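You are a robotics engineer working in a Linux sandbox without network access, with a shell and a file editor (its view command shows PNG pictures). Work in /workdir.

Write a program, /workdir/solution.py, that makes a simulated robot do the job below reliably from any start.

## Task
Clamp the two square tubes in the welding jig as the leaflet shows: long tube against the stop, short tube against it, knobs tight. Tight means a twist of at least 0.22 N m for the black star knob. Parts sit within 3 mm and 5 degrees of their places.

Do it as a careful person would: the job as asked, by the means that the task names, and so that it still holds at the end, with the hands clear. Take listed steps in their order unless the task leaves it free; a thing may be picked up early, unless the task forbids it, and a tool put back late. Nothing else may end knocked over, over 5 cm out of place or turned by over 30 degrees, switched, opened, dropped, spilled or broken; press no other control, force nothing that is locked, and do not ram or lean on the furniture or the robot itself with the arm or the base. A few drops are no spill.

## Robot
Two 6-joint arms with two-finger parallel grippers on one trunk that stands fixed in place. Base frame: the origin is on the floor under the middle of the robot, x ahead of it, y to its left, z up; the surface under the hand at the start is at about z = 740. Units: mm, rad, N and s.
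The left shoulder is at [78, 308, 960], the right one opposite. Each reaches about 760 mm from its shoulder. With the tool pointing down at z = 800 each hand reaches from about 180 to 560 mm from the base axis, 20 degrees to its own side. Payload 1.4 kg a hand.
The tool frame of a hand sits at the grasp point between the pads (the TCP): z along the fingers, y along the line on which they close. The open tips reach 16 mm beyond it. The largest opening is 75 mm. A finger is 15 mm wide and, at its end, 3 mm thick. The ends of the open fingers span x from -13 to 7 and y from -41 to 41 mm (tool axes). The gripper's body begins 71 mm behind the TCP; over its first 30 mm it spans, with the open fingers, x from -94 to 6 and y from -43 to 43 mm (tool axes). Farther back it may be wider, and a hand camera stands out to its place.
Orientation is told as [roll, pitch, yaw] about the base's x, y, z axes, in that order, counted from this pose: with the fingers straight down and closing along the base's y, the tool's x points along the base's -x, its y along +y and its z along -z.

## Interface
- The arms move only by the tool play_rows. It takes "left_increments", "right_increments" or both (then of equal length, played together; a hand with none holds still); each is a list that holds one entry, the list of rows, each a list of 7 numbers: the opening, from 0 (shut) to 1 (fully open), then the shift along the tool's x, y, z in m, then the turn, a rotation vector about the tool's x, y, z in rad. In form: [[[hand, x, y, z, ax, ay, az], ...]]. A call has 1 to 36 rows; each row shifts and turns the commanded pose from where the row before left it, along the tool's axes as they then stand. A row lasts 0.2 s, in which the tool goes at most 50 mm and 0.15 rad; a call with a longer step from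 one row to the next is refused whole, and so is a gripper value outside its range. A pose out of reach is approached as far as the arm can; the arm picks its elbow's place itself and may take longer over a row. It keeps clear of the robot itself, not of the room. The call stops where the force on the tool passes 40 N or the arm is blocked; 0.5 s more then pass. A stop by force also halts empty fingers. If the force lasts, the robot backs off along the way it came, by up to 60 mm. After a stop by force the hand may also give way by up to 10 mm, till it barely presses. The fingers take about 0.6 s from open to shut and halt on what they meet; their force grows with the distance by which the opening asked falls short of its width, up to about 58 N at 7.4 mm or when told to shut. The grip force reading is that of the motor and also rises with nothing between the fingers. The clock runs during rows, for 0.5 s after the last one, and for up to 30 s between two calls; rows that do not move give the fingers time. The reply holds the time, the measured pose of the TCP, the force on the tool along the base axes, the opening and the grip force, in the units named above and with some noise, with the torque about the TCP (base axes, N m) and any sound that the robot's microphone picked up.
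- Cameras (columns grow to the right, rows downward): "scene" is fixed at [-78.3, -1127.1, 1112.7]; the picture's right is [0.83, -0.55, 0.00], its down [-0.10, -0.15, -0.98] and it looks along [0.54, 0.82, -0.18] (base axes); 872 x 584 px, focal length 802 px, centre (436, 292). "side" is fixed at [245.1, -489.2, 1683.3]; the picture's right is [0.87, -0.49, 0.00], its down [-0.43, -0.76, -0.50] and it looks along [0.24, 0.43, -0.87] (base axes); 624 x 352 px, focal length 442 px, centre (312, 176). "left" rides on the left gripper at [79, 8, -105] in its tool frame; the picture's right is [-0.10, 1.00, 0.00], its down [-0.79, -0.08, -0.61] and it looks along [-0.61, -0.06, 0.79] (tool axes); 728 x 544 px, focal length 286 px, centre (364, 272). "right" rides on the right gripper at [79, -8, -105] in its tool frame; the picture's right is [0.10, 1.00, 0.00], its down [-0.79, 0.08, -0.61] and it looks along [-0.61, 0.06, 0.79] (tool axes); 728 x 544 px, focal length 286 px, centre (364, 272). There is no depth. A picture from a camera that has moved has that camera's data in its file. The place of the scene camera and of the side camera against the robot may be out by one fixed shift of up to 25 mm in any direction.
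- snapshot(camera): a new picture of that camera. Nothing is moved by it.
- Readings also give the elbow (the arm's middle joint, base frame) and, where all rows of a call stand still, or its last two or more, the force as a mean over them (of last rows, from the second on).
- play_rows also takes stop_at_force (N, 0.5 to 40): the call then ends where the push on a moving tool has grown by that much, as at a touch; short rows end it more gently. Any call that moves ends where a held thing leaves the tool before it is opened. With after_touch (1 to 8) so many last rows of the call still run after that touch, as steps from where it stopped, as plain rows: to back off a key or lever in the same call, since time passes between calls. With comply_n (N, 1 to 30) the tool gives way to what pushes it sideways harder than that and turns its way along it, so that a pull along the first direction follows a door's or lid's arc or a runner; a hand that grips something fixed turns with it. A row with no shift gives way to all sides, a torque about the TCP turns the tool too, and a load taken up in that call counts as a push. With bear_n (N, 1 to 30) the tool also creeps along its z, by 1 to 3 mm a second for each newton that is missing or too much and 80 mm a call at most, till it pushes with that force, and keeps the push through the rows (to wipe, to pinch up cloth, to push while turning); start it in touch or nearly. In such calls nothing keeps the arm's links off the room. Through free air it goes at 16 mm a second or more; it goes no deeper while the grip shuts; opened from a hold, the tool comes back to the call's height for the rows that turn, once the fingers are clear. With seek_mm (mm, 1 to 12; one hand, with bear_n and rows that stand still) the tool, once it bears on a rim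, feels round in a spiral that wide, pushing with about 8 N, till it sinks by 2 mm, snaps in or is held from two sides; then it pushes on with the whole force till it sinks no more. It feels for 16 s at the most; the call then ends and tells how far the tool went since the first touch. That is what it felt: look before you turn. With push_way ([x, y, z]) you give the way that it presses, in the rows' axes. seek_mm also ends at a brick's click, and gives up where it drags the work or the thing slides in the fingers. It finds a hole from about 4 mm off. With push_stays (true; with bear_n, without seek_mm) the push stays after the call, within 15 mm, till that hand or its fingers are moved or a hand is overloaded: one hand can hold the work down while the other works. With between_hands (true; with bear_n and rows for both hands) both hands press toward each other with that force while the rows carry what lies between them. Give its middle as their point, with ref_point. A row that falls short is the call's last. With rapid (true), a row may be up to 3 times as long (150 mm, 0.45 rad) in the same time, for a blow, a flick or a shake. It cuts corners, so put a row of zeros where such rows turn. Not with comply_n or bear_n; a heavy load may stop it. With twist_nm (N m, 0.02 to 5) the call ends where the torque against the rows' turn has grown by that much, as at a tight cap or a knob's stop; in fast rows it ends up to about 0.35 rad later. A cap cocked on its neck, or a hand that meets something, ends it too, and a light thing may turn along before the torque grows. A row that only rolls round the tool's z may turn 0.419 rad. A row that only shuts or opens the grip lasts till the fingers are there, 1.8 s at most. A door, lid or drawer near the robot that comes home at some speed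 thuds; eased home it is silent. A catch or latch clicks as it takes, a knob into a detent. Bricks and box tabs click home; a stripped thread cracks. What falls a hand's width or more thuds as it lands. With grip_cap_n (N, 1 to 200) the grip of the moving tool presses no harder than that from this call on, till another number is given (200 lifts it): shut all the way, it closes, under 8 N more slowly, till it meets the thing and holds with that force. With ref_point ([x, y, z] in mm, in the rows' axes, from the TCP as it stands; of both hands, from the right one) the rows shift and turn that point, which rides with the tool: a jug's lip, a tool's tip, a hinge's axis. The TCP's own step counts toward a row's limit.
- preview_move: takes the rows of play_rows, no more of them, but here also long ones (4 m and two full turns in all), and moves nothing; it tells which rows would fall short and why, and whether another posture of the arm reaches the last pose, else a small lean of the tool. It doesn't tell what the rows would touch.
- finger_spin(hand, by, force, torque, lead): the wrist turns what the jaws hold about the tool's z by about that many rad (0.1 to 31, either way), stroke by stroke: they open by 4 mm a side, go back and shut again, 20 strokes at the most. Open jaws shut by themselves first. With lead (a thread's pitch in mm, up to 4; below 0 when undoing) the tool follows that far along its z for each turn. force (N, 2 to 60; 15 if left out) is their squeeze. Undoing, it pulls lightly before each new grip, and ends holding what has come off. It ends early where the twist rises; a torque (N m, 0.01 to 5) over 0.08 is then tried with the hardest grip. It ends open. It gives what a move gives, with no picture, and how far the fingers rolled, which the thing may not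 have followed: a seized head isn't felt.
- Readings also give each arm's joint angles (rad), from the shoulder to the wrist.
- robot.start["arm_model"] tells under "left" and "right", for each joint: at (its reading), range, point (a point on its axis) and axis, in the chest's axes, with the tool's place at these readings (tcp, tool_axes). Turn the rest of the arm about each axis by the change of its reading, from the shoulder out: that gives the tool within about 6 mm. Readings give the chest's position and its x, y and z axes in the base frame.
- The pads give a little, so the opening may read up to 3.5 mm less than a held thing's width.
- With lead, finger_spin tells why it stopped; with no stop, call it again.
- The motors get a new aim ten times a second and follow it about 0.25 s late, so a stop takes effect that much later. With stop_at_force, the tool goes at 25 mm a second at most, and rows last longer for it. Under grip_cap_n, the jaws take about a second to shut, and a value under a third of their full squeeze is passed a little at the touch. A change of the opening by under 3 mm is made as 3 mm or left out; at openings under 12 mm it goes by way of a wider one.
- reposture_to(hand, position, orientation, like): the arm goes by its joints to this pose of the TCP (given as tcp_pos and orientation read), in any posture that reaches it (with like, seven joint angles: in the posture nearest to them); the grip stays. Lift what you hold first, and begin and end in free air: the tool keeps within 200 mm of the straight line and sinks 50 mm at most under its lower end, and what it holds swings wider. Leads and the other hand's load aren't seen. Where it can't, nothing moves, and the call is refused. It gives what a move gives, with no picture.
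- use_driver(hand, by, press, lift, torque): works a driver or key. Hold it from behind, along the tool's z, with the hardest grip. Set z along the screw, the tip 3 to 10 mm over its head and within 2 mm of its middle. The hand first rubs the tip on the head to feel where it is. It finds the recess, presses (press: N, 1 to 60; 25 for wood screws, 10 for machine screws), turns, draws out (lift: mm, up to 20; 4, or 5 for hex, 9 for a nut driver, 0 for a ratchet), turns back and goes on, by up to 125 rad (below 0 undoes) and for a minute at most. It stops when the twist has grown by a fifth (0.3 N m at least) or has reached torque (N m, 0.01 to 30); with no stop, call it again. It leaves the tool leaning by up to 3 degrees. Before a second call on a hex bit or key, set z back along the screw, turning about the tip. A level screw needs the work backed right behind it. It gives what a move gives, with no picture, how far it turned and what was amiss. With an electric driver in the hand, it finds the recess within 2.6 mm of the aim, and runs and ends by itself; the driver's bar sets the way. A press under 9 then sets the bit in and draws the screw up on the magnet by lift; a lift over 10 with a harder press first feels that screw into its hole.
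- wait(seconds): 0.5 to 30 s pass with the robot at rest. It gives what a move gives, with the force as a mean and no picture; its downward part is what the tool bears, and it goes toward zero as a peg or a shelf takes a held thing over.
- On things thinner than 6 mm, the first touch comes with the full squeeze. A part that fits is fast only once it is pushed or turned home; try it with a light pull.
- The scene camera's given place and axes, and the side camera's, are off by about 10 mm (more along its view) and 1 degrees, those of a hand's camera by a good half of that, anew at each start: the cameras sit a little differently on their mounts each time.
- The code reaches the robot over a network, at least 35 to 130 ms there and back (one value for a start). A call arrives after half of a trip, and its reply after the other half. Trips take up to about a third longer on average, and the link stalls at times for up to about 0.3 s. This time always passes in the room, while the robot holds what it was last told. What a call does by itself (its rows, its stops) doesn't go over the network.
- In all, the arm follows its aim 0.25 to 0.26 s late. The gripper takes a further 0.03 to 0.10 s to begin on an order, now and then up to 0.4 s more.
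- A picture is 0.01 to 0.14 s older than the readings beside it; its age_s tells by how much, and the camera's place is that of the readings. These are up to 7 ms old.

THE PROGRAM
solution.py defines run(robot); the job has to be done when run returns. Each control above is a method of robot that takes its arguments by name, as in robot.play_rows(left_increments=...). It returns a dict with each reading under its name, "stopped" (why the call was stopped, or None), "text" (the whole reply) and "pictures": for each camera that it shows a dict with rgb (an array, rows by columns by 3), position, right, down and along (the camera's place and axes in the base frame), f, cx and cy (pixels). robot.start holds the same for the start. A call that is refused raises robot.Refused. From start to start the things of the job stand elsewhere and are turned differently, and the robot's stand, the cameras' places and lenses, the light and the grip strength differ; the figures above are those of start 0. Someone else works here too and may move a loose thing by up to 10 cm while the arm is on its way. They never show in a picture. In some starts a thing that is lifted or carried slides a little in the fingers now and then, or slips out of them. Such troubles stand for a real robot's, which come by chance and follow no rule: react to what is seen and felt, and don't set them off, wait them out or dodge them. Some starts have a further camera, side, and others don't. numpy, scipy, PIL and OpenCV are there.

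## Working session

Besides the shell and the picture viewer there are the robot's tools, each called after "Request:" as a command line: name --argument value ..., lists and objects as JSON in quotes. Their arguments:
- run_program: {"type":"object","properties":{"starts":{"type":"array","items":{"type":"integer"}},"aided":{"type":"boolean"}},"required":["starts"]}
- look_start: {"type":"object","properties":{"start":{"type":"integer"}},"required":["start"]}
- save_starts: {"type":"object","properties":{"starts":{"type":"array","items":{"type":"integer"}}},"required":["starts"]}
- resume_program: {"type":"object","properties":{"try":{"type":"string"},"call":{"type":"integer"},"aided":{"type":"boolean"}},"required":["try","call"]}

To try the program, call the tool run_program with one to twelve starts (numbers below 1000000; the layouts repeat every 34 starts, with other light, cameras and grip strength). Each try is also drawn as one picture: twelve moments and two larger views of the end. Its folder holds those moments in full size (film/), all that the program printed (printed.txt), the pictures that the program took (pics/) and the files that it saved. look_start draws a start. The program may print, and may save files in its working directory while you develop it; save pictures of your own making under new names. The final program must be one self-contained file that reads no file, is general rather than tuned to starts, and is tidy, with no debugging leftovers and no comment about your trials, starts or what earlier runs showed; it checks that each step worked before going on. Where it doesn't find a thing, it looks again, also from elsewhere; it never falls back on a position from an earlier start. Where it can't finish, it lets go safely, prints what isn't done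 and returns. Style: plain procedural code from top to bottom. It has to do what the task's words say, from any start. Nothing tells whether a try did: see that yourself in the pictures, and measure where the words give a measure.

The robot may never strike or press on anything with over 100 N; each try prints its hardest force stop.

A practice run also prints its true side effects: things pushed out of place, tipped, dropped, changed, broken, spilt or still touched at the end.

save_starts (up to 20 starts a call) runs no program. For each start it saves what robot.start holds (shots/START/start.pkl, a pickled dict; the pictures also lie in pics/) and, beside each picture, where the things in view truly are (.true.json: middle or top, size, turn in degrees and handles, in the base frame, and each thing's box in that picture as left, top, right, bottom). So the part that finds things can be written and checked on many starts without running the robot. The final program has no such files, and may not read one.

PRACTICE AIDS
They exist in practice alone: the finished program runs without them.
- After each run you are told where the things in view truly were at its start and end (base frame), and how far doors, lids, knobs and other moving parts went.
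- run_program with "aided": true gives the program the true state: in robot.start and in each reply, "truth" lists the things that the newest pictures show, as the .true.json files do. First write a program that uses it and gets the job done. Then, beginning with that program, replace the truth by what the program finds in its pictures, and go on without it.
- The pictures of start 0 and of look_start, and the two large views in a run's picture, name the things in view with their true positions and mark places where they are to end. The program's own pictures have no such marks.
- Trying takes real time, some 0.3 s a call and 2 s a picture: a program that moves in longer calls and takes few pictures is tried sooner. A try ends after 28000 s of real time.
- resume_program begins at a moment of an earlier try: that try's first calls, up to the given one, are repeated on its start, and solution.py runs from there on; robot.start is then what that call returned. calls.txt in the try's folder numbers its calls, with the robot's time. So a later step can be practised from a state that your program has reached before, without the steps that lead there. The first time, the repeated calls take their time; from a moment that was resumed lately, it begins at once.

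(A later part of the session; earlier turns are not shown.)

Request:
run_program --starts '[120,121,122,123,124,125,126,127,150,151]'

```text
start 120: the program ran to its end; ended at 1166 s after 543 calls; force stops 0; side effects: none; picture: runs/038_start120/film.png
truly, at the start (base frame, mm): fixture plate middle [490.0, -20.0, 781.0], turned -90.0 degrees; blue tube cradle middle [318.0, 346.0, 760.0], turned -180.0 degrees; blue tube cradle middle [481.0, 378.0, 760.0], turned 164.0 degrees; blue tube cradle middle [470.0, 280.0, 762.0], turned -90.0 degrees; blue tube cradle middle [470.0, 200.0, 762.0], turned -90.0 degrees; orange end stop middle [724.0, 238.0, 765.0], turned -24.0 degrees; long square tube middle [645.0, -330.0, 764.0], turned -52.0 degrees; short square tube middle [508.0, -325.0, 770.0], turned -90.0 degrees; red clamp bridge middle [434.0, -361.0, 778.0], turned 119.0 degrees; black star knob middle [391.0, -229.0, 772.0], turned -42.0 degrees; black star knob middle [331.0, -389.0, 772.0], turned 156.0 degrees; locator rack middle [470.0, 240.0, 749.0], turned -90.0 degrees; tube board middle [463.0, -324.0, 749.0], turned -90.0 degrees
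truly, at the end (base frame, mm): fixture plate middle [490.0, -20.0, 781.0], turned -90.0 degrees; blue tube cradle middle [440.0, -20.0, 770.0], turned 0.0 degrees; blue tube cradle middle [540.0, 30.0, 770.0], turned 90.0 degrees; blue tube cradle middle [490.0, -20.0, 770.0], turned -180.0 degrees; blue tube cradle middle [540.0, -70.0, 770.0], turned -90.0 degrees; orange end stop middle [540.0, 80.0, 775.0], turned -23.0 degrees; long square tube middle [540.0, -31.0, 786.0], turned 90.0 degrees; short square tube middle [468.0, -20.0, 786.0], turned 1.0 degrees; red clamp bridge middle [464.0, -19.0, 786.0], turned -90.0 degrees; black star knob middle [465.0, 25.0, 821.0], turned -94.0 degrees; black star knob middle [465.0, -65.0, 821.0], turned 132.0 degrees; tube board middle [463.0, -324.0, 749.0], turned -90.0 degrees; locator rack middle [470.0, 240.0, 749.0], turned -90.0 degrees

start 121: the program ran to its end; ended at 1242 s after 569 calls; force stops 0; side effects: none; picture: runs/038_start121/film.png
truly, at the start (base frame, mm): fixture plate middle [540.0, 130.0, 781.0], turned -90.0 degrees; blue tube cradle middle [534.0, 531.0, 760.0], turned -134.0 degrees; blue tube cradle middle [383.0, 524.0, 760.0], turned 119.0 degrees; blue tube cradle middle [520.0, 430.0, 762.0], turned -90.0 degrees; blue tube cradle middle [520.0, 350.0, 762.0], turned -90.0 degrees; orange end stop middle [600.0, 390.0, 767.0], turned -90.0 degrees; long square tube middle [620.0, -165.0, 770.0], turned -90.0 degrees; short square tube middle [555.0, -165.0, 770.0], turned -90.0 degrees; red clamp bridge middle [490.0, -165.0, 778.0], turned -90.0 degrees; black star knob middle [342.0, -88.0, 754.0], turned 100.0 degrees; black star knob middle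 [427.0, -275.0, 772.0], turned -61.0 degrees; locator rack middle [520.0, 390.0, 749.0], turned -90.0 degrees; tube board middle [510.0, -165.0, 749.0], turned -90.0 degrees
truly, at the end (base frame, mm): fixture plate middle [540.0, 130.0, 781.0], turned -90.0 degrees; blue tube cradle middle [490.0, 130.0, 770.0], turned 180.0 degrees; blue tube cradle middle [590.0, 180.0, 770.0], turned 90.0 degrees; blue tube cradle middle [540.0, 130.0, 770.0], turned 180.0 degrees; blue tube cradle middle [590.0, 80.0, 770.0], turned -90.0 degrees; orange end stop middle [590.0, 230.0, 775.0], turned -118.0 degrees; long square tube middle [590.0, 119.0, 786.0], turned 90.0 degrees; short square tube middle [518.0, 131.0, 786.0], turned 180.0 degrees; red clamp bridge middle [516.0, 129.0, 786.0], turned -90.0 degrees; black star knob middle [515.0, 175.0, 821.0], turned 87.0 degrees; black star knob middle [515.0, 85.0, 821.0], turned -97.0 degrees; locator rack middle [520.0, 390.0, 749.0], turned -90.0 degrees

start 122: the program ran to its end; ended at 1099 s after 501 calls; force stops 0; side effects: none; picture: runs/038_start122/film.png
truly, at the start (base frame, mm): fixture plate middle [440.0, 130.0, 781.0], turned -90.0 degrees; blue tube cradle middle [253.0, 513.0, 760.0], turned -34.0 degrees; blue tube cradle middle [351.0, 540.0, 760.0], turned 32.0 degrees; blue tube cradle middle [420.0, 430.0, 762.0], turned -90.0 degrees; blue tube cradle middle [420.0, 350.0, 762.0], turned -90.0 degrees; orange end stop middle [500.0, 390.0, 767.0], turned -90.0 degrees; long square tube middle [582.0, -197.0, 765.0], turned -161.0 degrees; short square tube middle [445.0, -173.0, 770.0], turned -99.0 degrees; red clamp bridge middle [381.0, -163.0, 778.0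], turned -99.0 degrees; black star knob middle [330.0, -78.0, 772.0], turned 138.0 degrees; black star knob middle [265.0, -247.0, 772.0], turned -72.0 degrees; locator rack middle [420.0, 390.0, 749.0], turned -90.0 degrees; tube board middle [401.0, -166.0, 749.0], turned -99.0 degrees
truly, at the end (base frame, mm): fixture plate middle [440.0, 130.0, 781.0], turned -90.0 degrees; blue tube cradle middle [490.0, 81.0, 770.0], turned -90.0 degrees; blue tube cradle middle [490.0, 181.0, 770.0], turned -90.0 degrees; blue tube cradle middle [440.0, 130.0, 770.0], turned -180.0 degrees; blue tube cradle middle [390.0, 130.0, 770.0], turned -180.0 degrees; orange end stop middle [490.0, 231.0, 775.0], turned -108.0 degrees; long square tube middle [491.0, 119.0, 786.0], turned -90.0 degrees; short square tube middle [417.0, 130.0, 786.0], turned 180.0 degrees; red clamp bridge middle [416.0, 130.0, 786.0], turned -90.0 degrees; black star knob middle [415.0, 175.0, 821.0], turned 148.0 degrees; black star knob middle [415.0, 85.0, 821.0], turned -5.0 degrees; locator rack middle [420.0, 390.0, 749.0], turned -90.0 degrees; tube board middle [401.0, -166.0, 749.0], turned -99.0 degrees

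start 123: the program ran to its end; ended at 1201 s after 546 calls; force stops 0; side effects: none; picture: runs/038_start123/film.png
truly, at the start (base frame, mm): fixture plate middle [440.0, 180.0, 781.0], turned -90.0 degrees; blue tube cradle middle [571.0, 544.0, 760.0], turned -52.0 degrees; blue tube cradle middle [432.0, 604.0, 760.0], turned 161.0 degrees; blue tube cradle middle [420.0, 480.0, 762.0], turned -90.0 degrees; blue tube cradle middle [420.0, 400.0, 762.0], turned -90.0 degrees; orange end stop middle [500.0, 440.0, 767.0], turned -90.0 degrees; long square tube middle [594.0, -107.0, 764.0], turned -138.0 degrees; short square tube middle [455.0, -115.0, 770.0], turned -90.0 degrees; red clamp bridge middle [390.0, -115.0, 778.0], turned -90.0 degrees; black star knob middle [254.0, -84.0, 756.0], turned 149.0 degrees; black star knob middle [314.0, -220.0, 772.0], turned -31.0 degrees; locator rack middle [420.0, 440.0, 749.0], turned -90.0 degrees; tube board middle [410.0, -115.0, 749.0], turned -90.0 degrees
truly, at the end (base frame, mm): fixture plate middle [440.0, 180.0, 781.0], turned -90.0 degrees; blue tube cradle middle [390.0, 180.0, 770.0], turned 180.0 degrees; blue tube cradle middle [490.0, 131.0, 770.0], turned 90.0 degrees; blue tube cradle middle [440.0, 180.0, 770.0], turned 180.0 degrees; blue tube cradle middle [490.0, 231.0, 770.0], turned 90.0 degrees; orange end stop middle [490.0, 281.0, 775.0], turned -109.0 degrees; long square tube middle [491.0, 169.0, 786.0], turned -90.0 degrees; short square tube middle [418.0, 180.0, 786.0], turned 0.0 degrees; red clamp bridge middle [415.0, 179.0, 786.0], turned -90.0 degrees; black star knob middle [415.0, 135.0, 821.0], turned -118.0 degrees; black star knob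 middle [415.0, 225.0, 821.0], turned -58.0 degrees; locator rack middle [420.0, 440.0, 749.0], turned -90.0 degrees
Trying again: the knob is no longer where it was

start 124: the program ran to its end; ended at 1111 s after 494 calls; force stops 0; side effects: none; picture: runs/038_start124/film.png
truly, at the start (base frame, mm): fixture plate middle [440.0, 180.0, 781.0], turned -90.0 degrees; blue tube cradle middle [356.0, 586.0, 760.0], turned 26.0 degrees; blue tube cradle middle [580.0, 521.0, 760.0], turned -15.0 degrees; blue tube cradle middle [420.0, 480.0, 762.0], turned -90.0 degrees; blue tube cradle middle [420.0, 400.0, 762.0], turned -90.0 degrees; orange end stop middle [500.0, 440.0, 767.0], turned -90.0 degrees; long square tube middle [520.0, -115.0, 770.0], turned -90.0 degrees; short square tube middle [455.0, -115.0, 770.0], turned -90.0 degrees; red clamp bridge middle [390.0, -115.0, 778.0], turned -90.0 degrees; black star knob middle [226.0, -44.0, 754.0], turned 150.0 degrees; black star knob middle [300.0, -232.0, 772.0], turned -2.0 degrees; locator rack middle [420.0, 440.0, 749.0], turned -90.0 degrees; tube board middle [410.0, -115.0, 749.0], turned -90.0 degrees
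truly, at the end (base frame, mm): fixture plate middle [440.0, 180.0, 781.0], turned -90.0 degrees; blue tube cradle middle [490.0, 231.0, 770.0], turned -90.0 degrees; blue tube cradle middle [390.0, 180.0, 770.0], turned -1.0 degrees; blue tube cradle middle [490.0, 130.0, 770.0], turned 90.0 degrees; blue tube cradle middle [440.0, 180.0, 770.0], turned 180.0 degrees; orange end stop middle [490.0, 281.0, 775.0], turned -93.0 degrees; long square tube middle [490.0, 169.0, 786.0], turned -90.0 degrees; short square tube middle [418.0, 180.0, 786.0], turned -1.0 degrees; red clamp bridge middle [414.0, 179.0, 786.0], turned -90.0 degrees; black star knob middle [415.0, 225.0, 821.0], turned 0.0 degrees; black star knob middle [415.0, 135.0, 821.0], turned 72.0 degrees; locator rack middle [420.0, 440.0, 749.0], turned -90.0 degrees

start 125: the program ran to its end; ended at 1186 s after 540 calls; force stops 0; side effects: none; picture: runs/038_start125/film.png
truly, at the start (base frame, mm): fixture plate middle [490.0, 130.0, 781.0], turned -90.0 degrees; blue tube cradle middle [345.0, 520.0, 760.0], turned 72.0 degrees; blue tube cradle middle [713.0, 430.0, 760.0], turned -50.0 degrees; blue tube cradle middle [470.0, 430.0, 762.0], turned -90.0 degrees; blue tube cradle middle [470.0, 350.0, 762.0], turned -90.0 degrees; orange end stop middle [640.0, 410.0, 752.0], turned -93.0 degrees; long square tube middle [632.0, -109.0, 765.0], turned -158.0 degrees; short square tube middle [499.0, -166.0, 770.0], turned -90.0 degrees; red clamp bridge middle [434.0, -166.0, 778.0], turned -90.0 degrees; black star knob middle [343.0, -83.0, 772.0], turned 161.0 degrees; black star knob middle [353.0, -230.0, 772.0], turned -130.0 degrees; locator rack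 middle [470.0, 390.0, 749.0], turned -90.0 degrees; tube board middle [454.0, -166.0, 749.0], turned -90.0 degrees
truly, at the end (base frame, mm): fixture plate middle [490.0, 130.0, 781.0], turned -90.0 degrees; blue tube cradle middle [540.0, 181.0, 770.0], turned -90.0 degrees; blue tube cradle middle [440.0, 131.0, 770.0], turned 179.0 degrees; blue tube cradle middle [540.0, 80.0, 770.0], turned 90.0 degrees; blue tube cradle middle [490.0, 130.0, 770.0], turned 179.0 degrees; orange end stop middle [540.0, 231.0, 775.0], turned 169.0 degrees; long square tube middle [541.0, 119.0, 786.0], turned -90.0 degrees; short square tube middle [468.0, 130.0, 786.0], turned 179.0 degrees; red clamp bridge middle [466.0, 131.0, 786.0], turned -90.0 degrees; black star knob middle [465.0, 175.0, 821.0], turned -152.0 degrees; black star knob middle [465.0, 85.0, 821.0], turned -137.0 degrees; locator rack middle [470.0, 390.0, 749.0], turned -90.0 degrees

start 126: the program ran to its end; ended at 1184 s after 570 calls; force stops 0; side effects: none; picture: runs/038_start126/film.png
truly, at the start (base frame, mm): fixture plate middle [440.0, 180.0, 781.0], turned -90.0 degrees; blue tube cradle middle [334.0, 593.0, 760.0], turned 175.0 degrees; blue tube cradle middle [524.0, 599.0, 760.0], turned 163.0 degrees; blue tube cradle middle [420.0, 480.0, 762.0], turned -90.0 degrees; blue tube cradle middle [420.0, 400.0, 762.0], turned -90.0 degrees; orange end stop middle [500.0, 440.0, 767.0], turned -90.0 degrees; long square tube middle [523.0, -123.0, 770.0], turned -91.0 degrees; short square tube middle [458.0, -121.0, 770.0], turned -91.0 degrees; red clamp bridge middle [393.0, -120.0, 778.0], turned -91.0 degrees; black star knob middle [210.0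, -73.0, 754.0], turned -16.0 degrees; black star knob middle [226.0, -135.0, 754.0], turned 59.0 degrees; locator rack middle [420.0, 440.0, 749.0], turned -90.0 degrees; tube board middle [413.0, -120.0, 749.0], turned -91.0 degrees
truly, at the end (base frame, mm): fixture plate middle [440.0, 180.0, 781.0], turned -90.0 degrees; blue tube cradle middle [490.0, 230.0, 770.0], turned 90.0 degrees; blue tube cradle middle [390.0, 180.0, 770.0], turned -180.0 degrees; blue tube cradle middle [490.0, 130.0, 770.0], turned 90.0 degrees; blue tube cradle middle [440.0, 180.0, 770.0], turned -180.0 degrees; orange end stop middle [489.0, 281.0, 775.0], turned -100.0 degrees; long square tube middle [491.0, 169.0, 786.0], turned -90.0 degrees; short square tube middle [418.0, 180.0, 786.0], turned 0.0 degrees; red clamp bridge middle [415.0, 180.0, 786.0], turned -90.0 degrees; black star knob middle [415.0, 135.0, 821.0], turned -3.0 degrees; black star knob middle [415.0, 225.0, 821.0], turned 104.0 degrees; locator rack middle [420.0, 440.0, 749.0], turned -90.0 degrees

start 127: the program ran to its end; ended at 1192 s after 580 calls; force stops 0; side effects: none; picture: runs/038_start127/film.png
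truly, at the start (base frame, mm): fixture plate middle [440.0, 80.0, 781.0], turned -90.0 degrees; blue tube cradle middle [390.0, 481.0, 760.0], turned 66.0 degrees; blue tube cradle middle [333.0, 466.0, 760.0], turned 173.0 degrees; blue tube cradle middle [420.0, 380.0, 762.0], turned -90.0 degrees; blue tube cradle middle [420.0, 300.0, 762.0], turned -90.0 degrees; orange end stop middle [646.0, 375.0, 765.0], turned -78.0 degrees; long square tube middle [519.0, -206.0, 770.0], turned -84.0 degrees; short square tube middle [455.0, -213.0, 770.0], turned -84.0 degrees; red clamp bridge middle [390.0, -220.0, 778.0], turned -84.0 degrees; black star knob middle [241.0, -167.0, 754.0], turned 176.0 degrees; black star knob middle [259.0, -272.0, 756.0], turned -95.0 degrees; tube board middle [410.0, -217.0, 749.0], turned -84.0 degrees; locator rack middle [420.0, 340.0, 749.0], turned -90.0 degrees
truly, at the end (base frame, mm): fixture plate middle [440.0, 80.0, 781.0], turned -90.0 degrees; blue tube cradle middle [490.0, 130.0, 770.0], turned -90.0 degrees; blue tube cradle middle [390.0, 80.0, 770.0], turned 0.0 degrees; blue tube cradle middle [490.0, 30.0, 770.0], turned 90.0 degrees; blue tube cradle middle [440.0, 80.0, 770.0], turned -180.0 degrees; orange end stop middle [490.0, 180.0, 775.0], turned -148.0 degrees; long square tube middle [491.0, 69.0, 786.0], turned -90.0 degrees; short square tube middle [418.0, 81.0, 786.0], turned -180.0 degrees; red clamp bridge middle [416.0, 79.0, 786.0], turned -90.0 degrees; black star knob middle [415.0, 125.0, 821.0], turned -169.0 degrees; black star knob middle [415.0, 35.0, 821.0], turned -170.0 degrees; locator rack middle [420.0, 340.0, 749.0], turned -90.0 degrees; tube board middle [410.0, -217.0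, 749.0], turned -84.0 degrees
Trying again: the cradle slipped out of the fingers

start 150: the program ran to its end; ended at 1269 s after 564 calls; force stops 0; side effects: none; picture: runs/038_start150/film.png
truly, at the start (base frame, mm): fixture plate middle [540.0, 80.0, 781.0], turned -90.0 degrees; blue tube cradle middle [585.0, 463.0, 760.0], turned 62.0 degrees; blue tube cradle middle [356.0, 447.0, 760.0], turned 10.0 degrees; blue tube cradle middle [520.0, 380.0, 762.0], turned -90.0 degrees; blue tube cradle middle [520.0, 300.0, 762.0], turned -90.0 degrees; orange end stop middle [600.0, 340.0, 767.0], turned -90.0 degrees; long square tube middle [586.0, -205.0, 770.0], turned -89.0 degrees; short square tube middle [526.0, -236.0, 770.0], turned -104.0 degrees; red clamp bridge middle [463.0, -249.0, 778.0], turned 82.0 degrees; black star knob middle [415.0, -116.0, 772.0], turned 35.0 degrees; black star knob middle [307.0, -285.0, 757.0], turned -93.0 degrees; locator rack middle [520.0, 340.0, 749.0], turned -90.0 degrees; tube board middle [476.0, -206.0, 749.0], turned -89.0 degrees
truly, at the end (base frame, mm): fixture plate middle [540.0, 80.0, 781.0], turned -90.0 degrees; blue tube cradle middle [590.0, 30.0, 770.0], turned 90.0 degrees; blue tube cradle middle [590.0, 130.0, 770.0], turned -90.0 degrees; blue tube cradle middle [540.0, 80.0, 770.0], turned -180.0 degrees; blue tube cradle middle [490.0, 80.0, 770.0], turned -180.0 degrees; orange end stop middle [590.0, 181.0, 775.0], turned -110.0 degrees; long square tube middle [591.0, 69.0, 786.0], turned -90.0 degrees; short square tube middle [518.0, 81.0, 786.0], turned -180.0 degrees; red clamp bridge middle [515.0, 80.0, 786.0], turned 89.0 degrees; black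 star knob middle [515.0, 125.0, 821.0], turned 28.0 degrees; black star knob middle [515.0, 35.0, 821.0], turned 81.0 degrees; locator rack middle [520.0, 340.0, 749.0], turned -90.0 degrees

start 151: the program ran to its end; ended at 1141 s after 540 calls; force stops 0; side effects: none; picture: runs/038_start151/film.png
truly, at the start (base frame, mm): fixture plate middle [540.0, 180.0, 781.0], turned -90.0 degrees; blue tube cradle middle [366.0, 539.0, 760.0], turned 76.0 degrees; blue tube cradle middle [465.0, 601.0, 760.0], turned 35.0 degrees; blue tube cradle middle [520.0, 480.0, 762.0], turned -90.0 degrees; blue tube cradle middle [520.0, 400.0, 762.0], turned -90.0 degrees; orange end stop middle [600.0, 440.0, 767.0], turned -90.0 degrees; long square tube middle [620.0, -115.0, 770.0], turned -90.0 degrees; short square tube middle [555.0, -115.0, 770.0], turned -90.0 degrees; red clamp bridge middle [483.0, -152.0, 778.0], turned -70.0 degrees; black star knob middle [374.0, -86.0, 772.0], turned -7.0 degrees; black star knob middle [377.0, -148.0, 772.0], turned 114.0 degrees; locator rack middle [520.0, 440.0, 749.0], turned -90.0 degrees; tube board middle [510.0, -115.0, 749.0], turned -90.0 degrees
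truly, at the end (base frame, mm): fixture plate middle [540.0, 180.0, 781.0], turned -90.0 degrees; blue tube cradle middle [590.0, 230.0, 770.0], turned 90.0 degrees; blue tube cradle middle [540.0, 180.0, 770.0], turned 0.0 degrees; blue tube cradle middle [490.0, 180.0, 770.0], turned -180.0 degrees; blue tube cradle middle [590.0, 130.0, 770.0], turned -90.0 degrees; orange end stop middle [590.0, 281.0, 775.0], turned -103.0 degrees; long square tube middle [591.0, 169.0, 786.0], turned 90.0 degrees; short square tube middle [518.0, 180.0, 786.0], turned 180.0 degrees; red clamp bridge middle [515.0, 179.0, 786.0], turned -90.0 degrees; black star knob middle [515.0, 225.0, 821.0], turned 28.0 degrees; black star knob middle [515.0, 135.0, 821.0], turned 145.0 degrees; locator rack middle [519.0, 440.0, 749.0], turned -90.0 degrees
```

```bash
cd /workdir; for f in runs/038*/log.txt; do echo -n "${f:5:12} "; awk '/twist/{a=b;b=$3} /^strokes/{n=0} /  stroke /{n++} /in place/&&n>0{printf "[%d strokes, last twists %s %s] ",n,a,b;n=0}' $f; echo -n " taps:"; grep "seated after" $f | awk '{printf " %s",$3}'; echo; done; grep -h "stopped" runs/038*/log.txt | cut -c1-100 | sort | uniq -c | sort -rn | head
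```

```text
038_start120 [13 strokes, last twists 0.54 0.53] [13 strokes, last twists 0.48 0.59]  taps: 2 3 1 1 3 1 1 2 1 1
038_start121 [13 strokes, last twists 0.53 0.51] [13 strokes, last twists 0.52 0.64]  taps: 2 4 3 1 3 1 1 1 2 1
038_start122 [13 strokes, last twists 0.5 0.6] [13 strokes, last twists 0.55 0.6]  taps: 1 1 1 1 1 1 1 1 1 1
038_start123 [13 strokes, last twists 0.4 0.58] [13 strokes, last twists 0.47 0.55]  taps: 1 1 1 1 2 1 1 1 1 1
038_start124 [13 strokes, last twists 0.48 0.55] [13 strokes, last twists 0.51 0.52]  taps: 1 1 1 1 1 1 1 1 1 1
038_start125 [13 strokes, last twists 0.53 0.58] [13 strokes, last twists 0.48 0.54]  taps: 1 1 1 1 1 1 1 1 1 1 1
038_start126 [13 strokes, last twists 0.46 0.53] [13 strokes, last twists 0.47 0.6]  taps: 1 1 1 1 1 1 1 1 2 12
038_start127 [13 strokes, last twists 0.48 0.55] [13 strokes, last twists 0.5 0.6]  taps: 3 8 2 1 3 1 1 1 1 2
038_start150 [13 strokes, last twists 0.49 0.57] [19 strokes, last twists 0.51 0.64]  taps: 1 1 1 1 4 1 1 1 1 1
038_start151 [13 strokes, last twists 0.57 0.54] [13 strokes, last twists 0.51 0.57]  taps: 1 2 1 1 3 1 1 1 1 1
      8   stopped: stopped in row 4 (left hand): the torque grew by the amount asked; the commanded pose is 
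      5   stopped: stopped in row 5 (left hand): the torque grew by the amount asked; the commanded pose is 
      4   stopped: stopped in row 3 (left hand): the torque grew by the amount asked; the commanded pose is 
      1   stopped: stopped in row 7 (left hand): the torque grew by the amount asked; the commanded pose is 
      1   stopped: stopped in row 6 (left hand): the held thing left the tool; the commanded pose is now the
      1   stopped: stopped in row 4 (right hand): the torque grew by the amount asked; the commanded pose is
      1   stopped: stopped in row 3 (right hand): the torque grew by the amount asked; the commanded pose is
      1   stopped: None ["right hand out of reach, approached as far as the arm can: row 1 (row 1: the arm w
```

View /workdir/runs/038_start150/film.png

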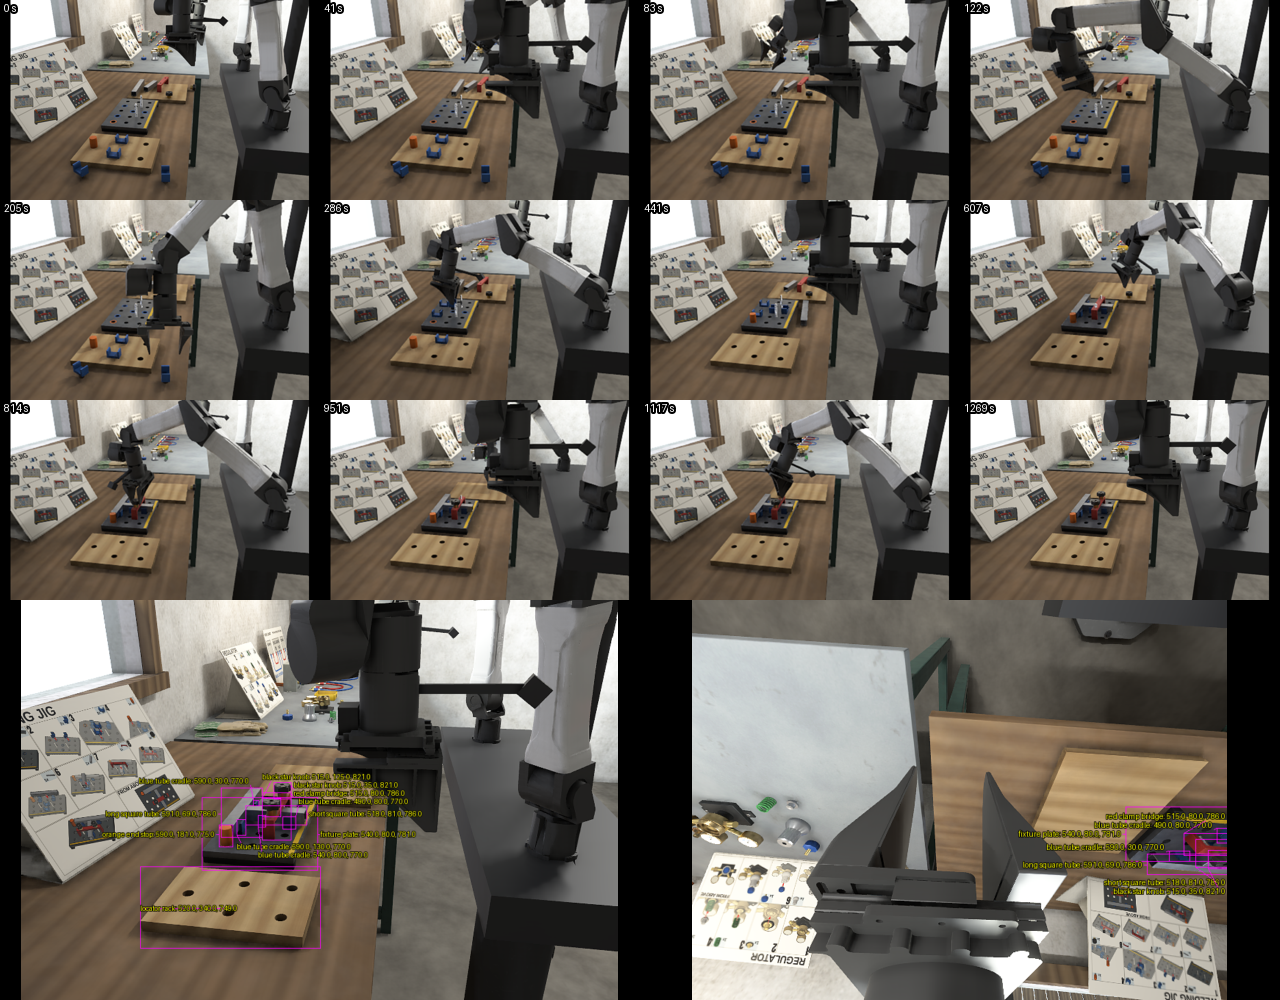

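```bash
cd /workdir && tac runs/038_start126/log.txt | sed -n '/seated after 12/,/^knob/p' | tac | grep -v "plate\|stage" | cut -c1-120; cat src/d_calib.py
```

```text
knob right 2.32 direct 35.4 no 1 tilt [22.  0.] [-101.12 -303.26    9.06] 90.0
  refit knob 0.61 114 [ 8.44  1.34 -0.01  0.59 -0.07 -0.15]
  at grip [-0.53 -0.38  1.12  0.16 -0.18 -0.04] [ 0.3 -0.3  1. ] slant 0.0
  closed [-0.06 -1.13  0.79 -0.12 -0.03  0.17] 33.0 [0.7 1.5 1.1] 57.0
  in hand None 0.53 93 [ 0.43 -0.21  0.41 -0.12 -4.18 -0.55] width 33.0
  seen at inf [ 0.11  1.47 23.76  3.51 -0.22  0.28]
    over [0. 0. 0.] [ 0.45 -1.09 19.52 -0.35  0.01 -0.29]
  in hand None 0.5 80 [ 0.27 -0.16  0.14 -0.15  1.39 -0.44] width 33.0
  seen at 14.72 [ 3.42  3.11 14.82 -0.61 -1.19  0.71]
  in hand 54.49 0.58 95 [ 1.15 -0.06  0.7  -0.09 -1.14 -0.07] width 33.0
  touch off [ 3.5   3.64 13.49  0.53 -1.21  0.82]
    over [-1.4  -1.46  0.  ] [ 0.24  0.98 19.93  0.03 -0.04 -0.04]
  in hand None 0.6 81 [-0.12 -0.01  0.11 -0.06  0.07  0.  ] width 33.0
  seen at 13.34 [ 0.82  1.33 13.68  0.71 -0.77  0.14]
  in hand 54.33 0.6 81 [ 0.07 -0.02 -0.03 -0.08 -0.19  0.03] width 33.0
  touch off [ 0.81  1.34 13.63  0.9  -0.71  0.2 ]
    over [-1.73 -1.99  0.  ] [ 0.88 -0.21 21.18  0.1  -0.28 -0.23]
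  in hand None 0.6 81 [-0.06  0.    0.06 -0.07 -0.28  0.06] width 33.0
  seen at 13.6 [ 0.02  1.41 13.73  1.19 -0.75  0.39]
  in hand 54.42 0.61 81 [-0.    0.03  0.08 -0.06 -0.04  0.09] width 33.0
  touch off [-0.05  1.5  13.7   1.23 -0.65  0.41]
    over [-1.71 -2.59  0.  ] [ 1.25  0.05 21.75  0.23 -0.55  0.04]
  in hand None 0.61 81 [-0.08 -0.02  0.03  0.04  0.1  -0.06] width 33.0
  seen at 13.56 [ 1.25  0.39 13.97  0.61 -0.82  0.07]
  in hand 54.4 0.62 81 [ 0.15  0.   -0.06  0.01 -0.06 -0.13] width 33.0
  touch off [ 1.28  0.3  13.86  0.66 -0.94  0.11]
    over [-2.22 -2.71  0.  ] [ 0.6  -0.34 20.83 -0.09 -0.11 -0.21]
  in hand None 0.61 81 [-0.07 -0.01 -0.05  0.01  0.   -0.03] width 33.0
  seen at 13.24 [-0.18  0.53 13.67  0.89 -0.7   0.31]
  in hand 54.24 0.61 81 [ 0.04 -0.01 -0.02  0.01  0.01 -0.02] width 33.0
  touch off [-0.17  0.49 13.63  0.88 -0.72  0.3 ]
    over [-2.15 -2.91  0.  ] [ 0.59  0.4  20.14  0.03 -0.12 -0.07]
  in hand None 0.6 81 [-0.07  0.03  0.09 -0.03 -0.21  0.03] width 33.0
  seen at 13.79 [ 0.31  0.29 13.91  1.25 -0.83  0.42]
  in hand 54.27 0.6 81 [ 0.1  -0.   -0.04 -0.04  0.08 -0.05] width 33.0
  touch off [ 0.32  0.18 13.83  1.17 -0.86  0.48]
    over [-2.28 -2.98  0.  ] [ 0.96 -0.76 20.23 -0.12  0.21 -0.25]
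  in hand None 0.59 81 [-0.14  0.03  0.04 -0.07  0.07  0.22] width 33.0
  seen at 13.95 [ 1.79  0.56 13.92  0.66 -0.59 -0.03]
  in hand 54.44 0.59 82 [ 0.1   0.   -0.01 -0.05  0.1   0.01] width 33.0
  touch off [ 1.77  0.47 13.83  0.56 -0.55  0.01]
    over [-2.99 -3.17  0.  ] [ 0.16  0.54 19.66  0.09 -0.03  0.06]
  in hand None 0.59 81 [-0.06 -0.06 -0.06  0.06 -0.03 -0.14] width 33.0
  seen at 13.76 [-0.58 -1.34 13.97  0.79 -0.85  0.07]
  in hand 54.52 0.6 82 [ 0.18 -0.02 -0.15  0.07  0.05 -0.06] width 33.0
  touch off [-0.54 -1.57 13.88  0.74 -0.93  0.03]
    over [-2.78 -2.54  0.  ] [ 1.3  -0.16 20.34 -0.05 -0.15 -0.13]
  in hand None 0.61 81 [-0.01 -0.02 -0.1   0.03 -0.12  0.02] width 33.0
  seen at 13.35 [ 1.02  0.96 13.84  0.87 -0.62  0.03]
  in hand 54.43 0.61 82 [ 0.15 -0.02 -0.03 -0.01 -0.14 -0.07] width 33.0
  touch off [ 1.06  0.92 13.72  1.01 -0.67  0.07]
    over [-3.2  -2.91  0.  ] [ 0.42 -1.17 17.72 -0.13 -0.07  0.  ]
  in hand None 0.59 81 [-0.11 -0.   -0.07  0.02  0.35  0.02] width 33.0
  seen at 13.72 [-0.57 -0.58 13.97  0.5  -0.93 -0.01]
  in hand 54.43 0.59 82 [ 0.16 -0.01 -0.08 -0.01  0.02 -0.05] width 33.0
  touch off [-0.55 -0.73 13.86  0.48 -0.97  0.02]
    over [-2.98 -2.61  0.  ] [ 0.13  0.54 19.61 -0.2   0.05  0.01]
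  in hand None 0.61 82 [-0.03 -0.03 -0.12 -0.02 -0.14  0.06] width 33.0
  seen at 13.54 [ 0.28 -1.56 13.99  0.88 -0.72  0.21]
  in hand 54.17 0.6 83 [ 0.23 -0.03 -0.23  0.01  0.15 -0.07] width 33.0
  touch off [ 0.33 -1.92 13.88  0.73 -0.78  0.24]
    over [-3.11 -1.84  0.  ] [ 2.   -0.41 21.4   0.2  -0.29 -0.34]
  seated after 12 7.19
# ---------------------------------------------------------------- the plate as each arm's gauge

def flatten(view, z, low, high, step):
    """The picture as seen from straight above at one level, and where it is valid."""
    grid = np.meshgrid(np.arange(low[0], high[0], step), np.arange(low[1], high[1], step), [z], indexing="ij")
    pixels, depth = project(view, np.stack(grid, -1)[:, :, 0])
    pixels = np.where(depth[..., None] > 20, pixels, -10).astype(np.float32)
    valid = cv2.remap(view.clear.astype(np.uint8), pixels[..., 0], pixels[..., 1], cv2.INTER_NEAREST) > 0
    return sample(view.image, pixels), valid


def disc(radius, reach):
    offsets = np.arange(-reach, reach + 1)
    inside = np.clip(radius + 0.5 - np.hypot(*np.meshgrid(offsets, offsets)), 0, 1)
    return (inside / inside.sum()).astype(np.float32)


def find_plate(view, middle, reach):
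    """The plate's pose from its grid of dark holes, searched within reach of a place."""
    step, low = 2.0, middle[:2] - reach - 140
    flat, valid = flatten(view, middle[2], low, middle[:2] + reach + 140, step)
    grey = np.log(flat.max(2) + 8)
    angles = np.arange(12) * PI / 6
    around = np.stack([np.roll(cv2.blur(grey, (2, 2)), (round(7 * np.cos(a)), round(7 * np.sin(a))), (0, 1))
                       for a in angles])
    darker = np.sort(around, axis=0)[2] - cv2.filter2D(grey, -1, disc(2.5, 3))
    holes = np.clip(darker / 0.4, 0, 1) * cv2.erode(valid.astype(np.uint8), np.ones((9, 9)))
    holes = cv2.blur(cv2.dilate(holes.astype(np.float32), np.ones((2, 2))), (3, 3))
    rows, columns = holes.shape
    found = []
    for angle, scale in itertools.product(np.arange(-90, 90, 3) * DEG, (0.9, 0.95, 1, 1.05, 1.1)):
        spots = 70 + np.round(HOLES @ turn(Z, angle).T * scale / step).astype(int)
        votes = sum(holes[i:rows - 140 + i, j:columns - 140 + j] for i, j, _ in spots)
        peak = np.unravel_index(votes.argmax(), votes.shape)
        found.append((votes.max(), angle, scale, np.r_[low + step * (np.array(peak) + 70), middle[2]]))
    eye, plate = view.camera[:3, 3], SHAPES["plate"]
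    guesses = [frame(middle)] + [spun(Z, angle, eye + (place - eye) / scale)
                                 for _, angle, scale, place in sorted(found, key=lambda entry: -entry[0])[:4]]
    best = best_of(fit_pose([view], plate, guess, leeway(20, 6), (), (4, 4, 3, 3, 2, 2, 1), 0) for guess in guesses)
    best = best_of(fit_pose([view], plate, best.pose @ spun(Z, half, hole), leeway(5, 2), (), (2, 1), 0)
                   for half in (0, PI) for hole in HOLES)
    return fit_pose([view], plate, best.pose, leeway(5, 2), slack=0)


def sight_plate(arm, view, fit):
    """Keep a view of the plate as evidence of the arm's flaws."""
    weight = fit.weight @ np.linalg.inv(np.eye(6) + np.linalg.inv(leeway(0.3, 0.08)) @ fit.weight)
    values, vectors = np.linalg.eigh((weight + weight.T) / 2)
    arm.sightings.append(Record(joints=view.joints, sense=view.sense, camera=inverse(fit.pose) @ view.camera,
                                gauge=np.sqrt(np.maximum(values, 0))[:, None] * vectors.T))


def calibrate(arm):
    """Fit the arm's flaws to all its sightings of the plate."""
    joints, senses, cameras, gauges = (np.array([getattr(sighting, name) for sighting in arm.sightings])
                                       for name in ("joints", "sense", "camera", "gauge"))
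    plates, pivot = np.linalg.inv(cameras), SHAPES["plate"].middle

    def misfits(scaled):
        flaws = USUAL_FLAWS + scaled * FLAW_SPREADS
        seen = true_tool(arm, joints, senses, flaws) @ camera_mount(arm.hand, flaws) @ plates
        changes = np.c_[seen[:, :3, :3] @ pivot + seen[:, :3, 3] - pivot, rotation_vector(seen[:, :3, :3])]
        errors = np.einsum("nij,nj->ni", gauges, changes)
        return np.r_[(errors / (1 + (errors ** 2).sum(1, keepdims=True) / 20) ** 0.4).ravel(), scaled]

    best = least_squares(misfits, (arm.flaws - USUAL_FLAWS) / FLAW_SPREADS, method="lm", max_nfev=600)
    arm.flaws = USUAL_FLAWS + best.x * FLAW_SPREADS
    arm.misfit = float(np.sqrt(np.mean(best.fun[:-len(best.x)] ** 2)))  #DBG


def make_view(arm, picture):
    """A picture with the true pose of its camera."""
    reported = frame(picture["position"], orthonormal([picture[name] for name in ("right", "down", "along")]))
    joints = refined(arm.hand, arm.joints, reported @ inverse(camera_mount(arm.hand)))
    tool = true_tool(arm, joints, arm.sense)
    view = Record(image=picture["rgb"], focal=picture["f"], centre=np.array([picture["cx"], picture["cy"]]) - 0.5,
                  camera=tool @ camera_mount(arm.hand, arm.flaws), tool=tool, joints=joints, sense=arm.sense,
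                  hand=hand_solids(arm.width), held=[], arm=arm)
    covered = np.zeros(view.image.shape[:2], np.uint8)
    for body in view.hand:
        pixels = project(view, carry(tool, body.corners))[0]
        cv2.fillConvexPoly(covered, cv2.convexHull(np.clip(pixels, -2e3, 2e3).round().astype(np.int32)), 1)
    view.clear = cv2.dilate(covered, np.ones((15, 15))) == 0
    keep(view)  #DBG
    return view
```

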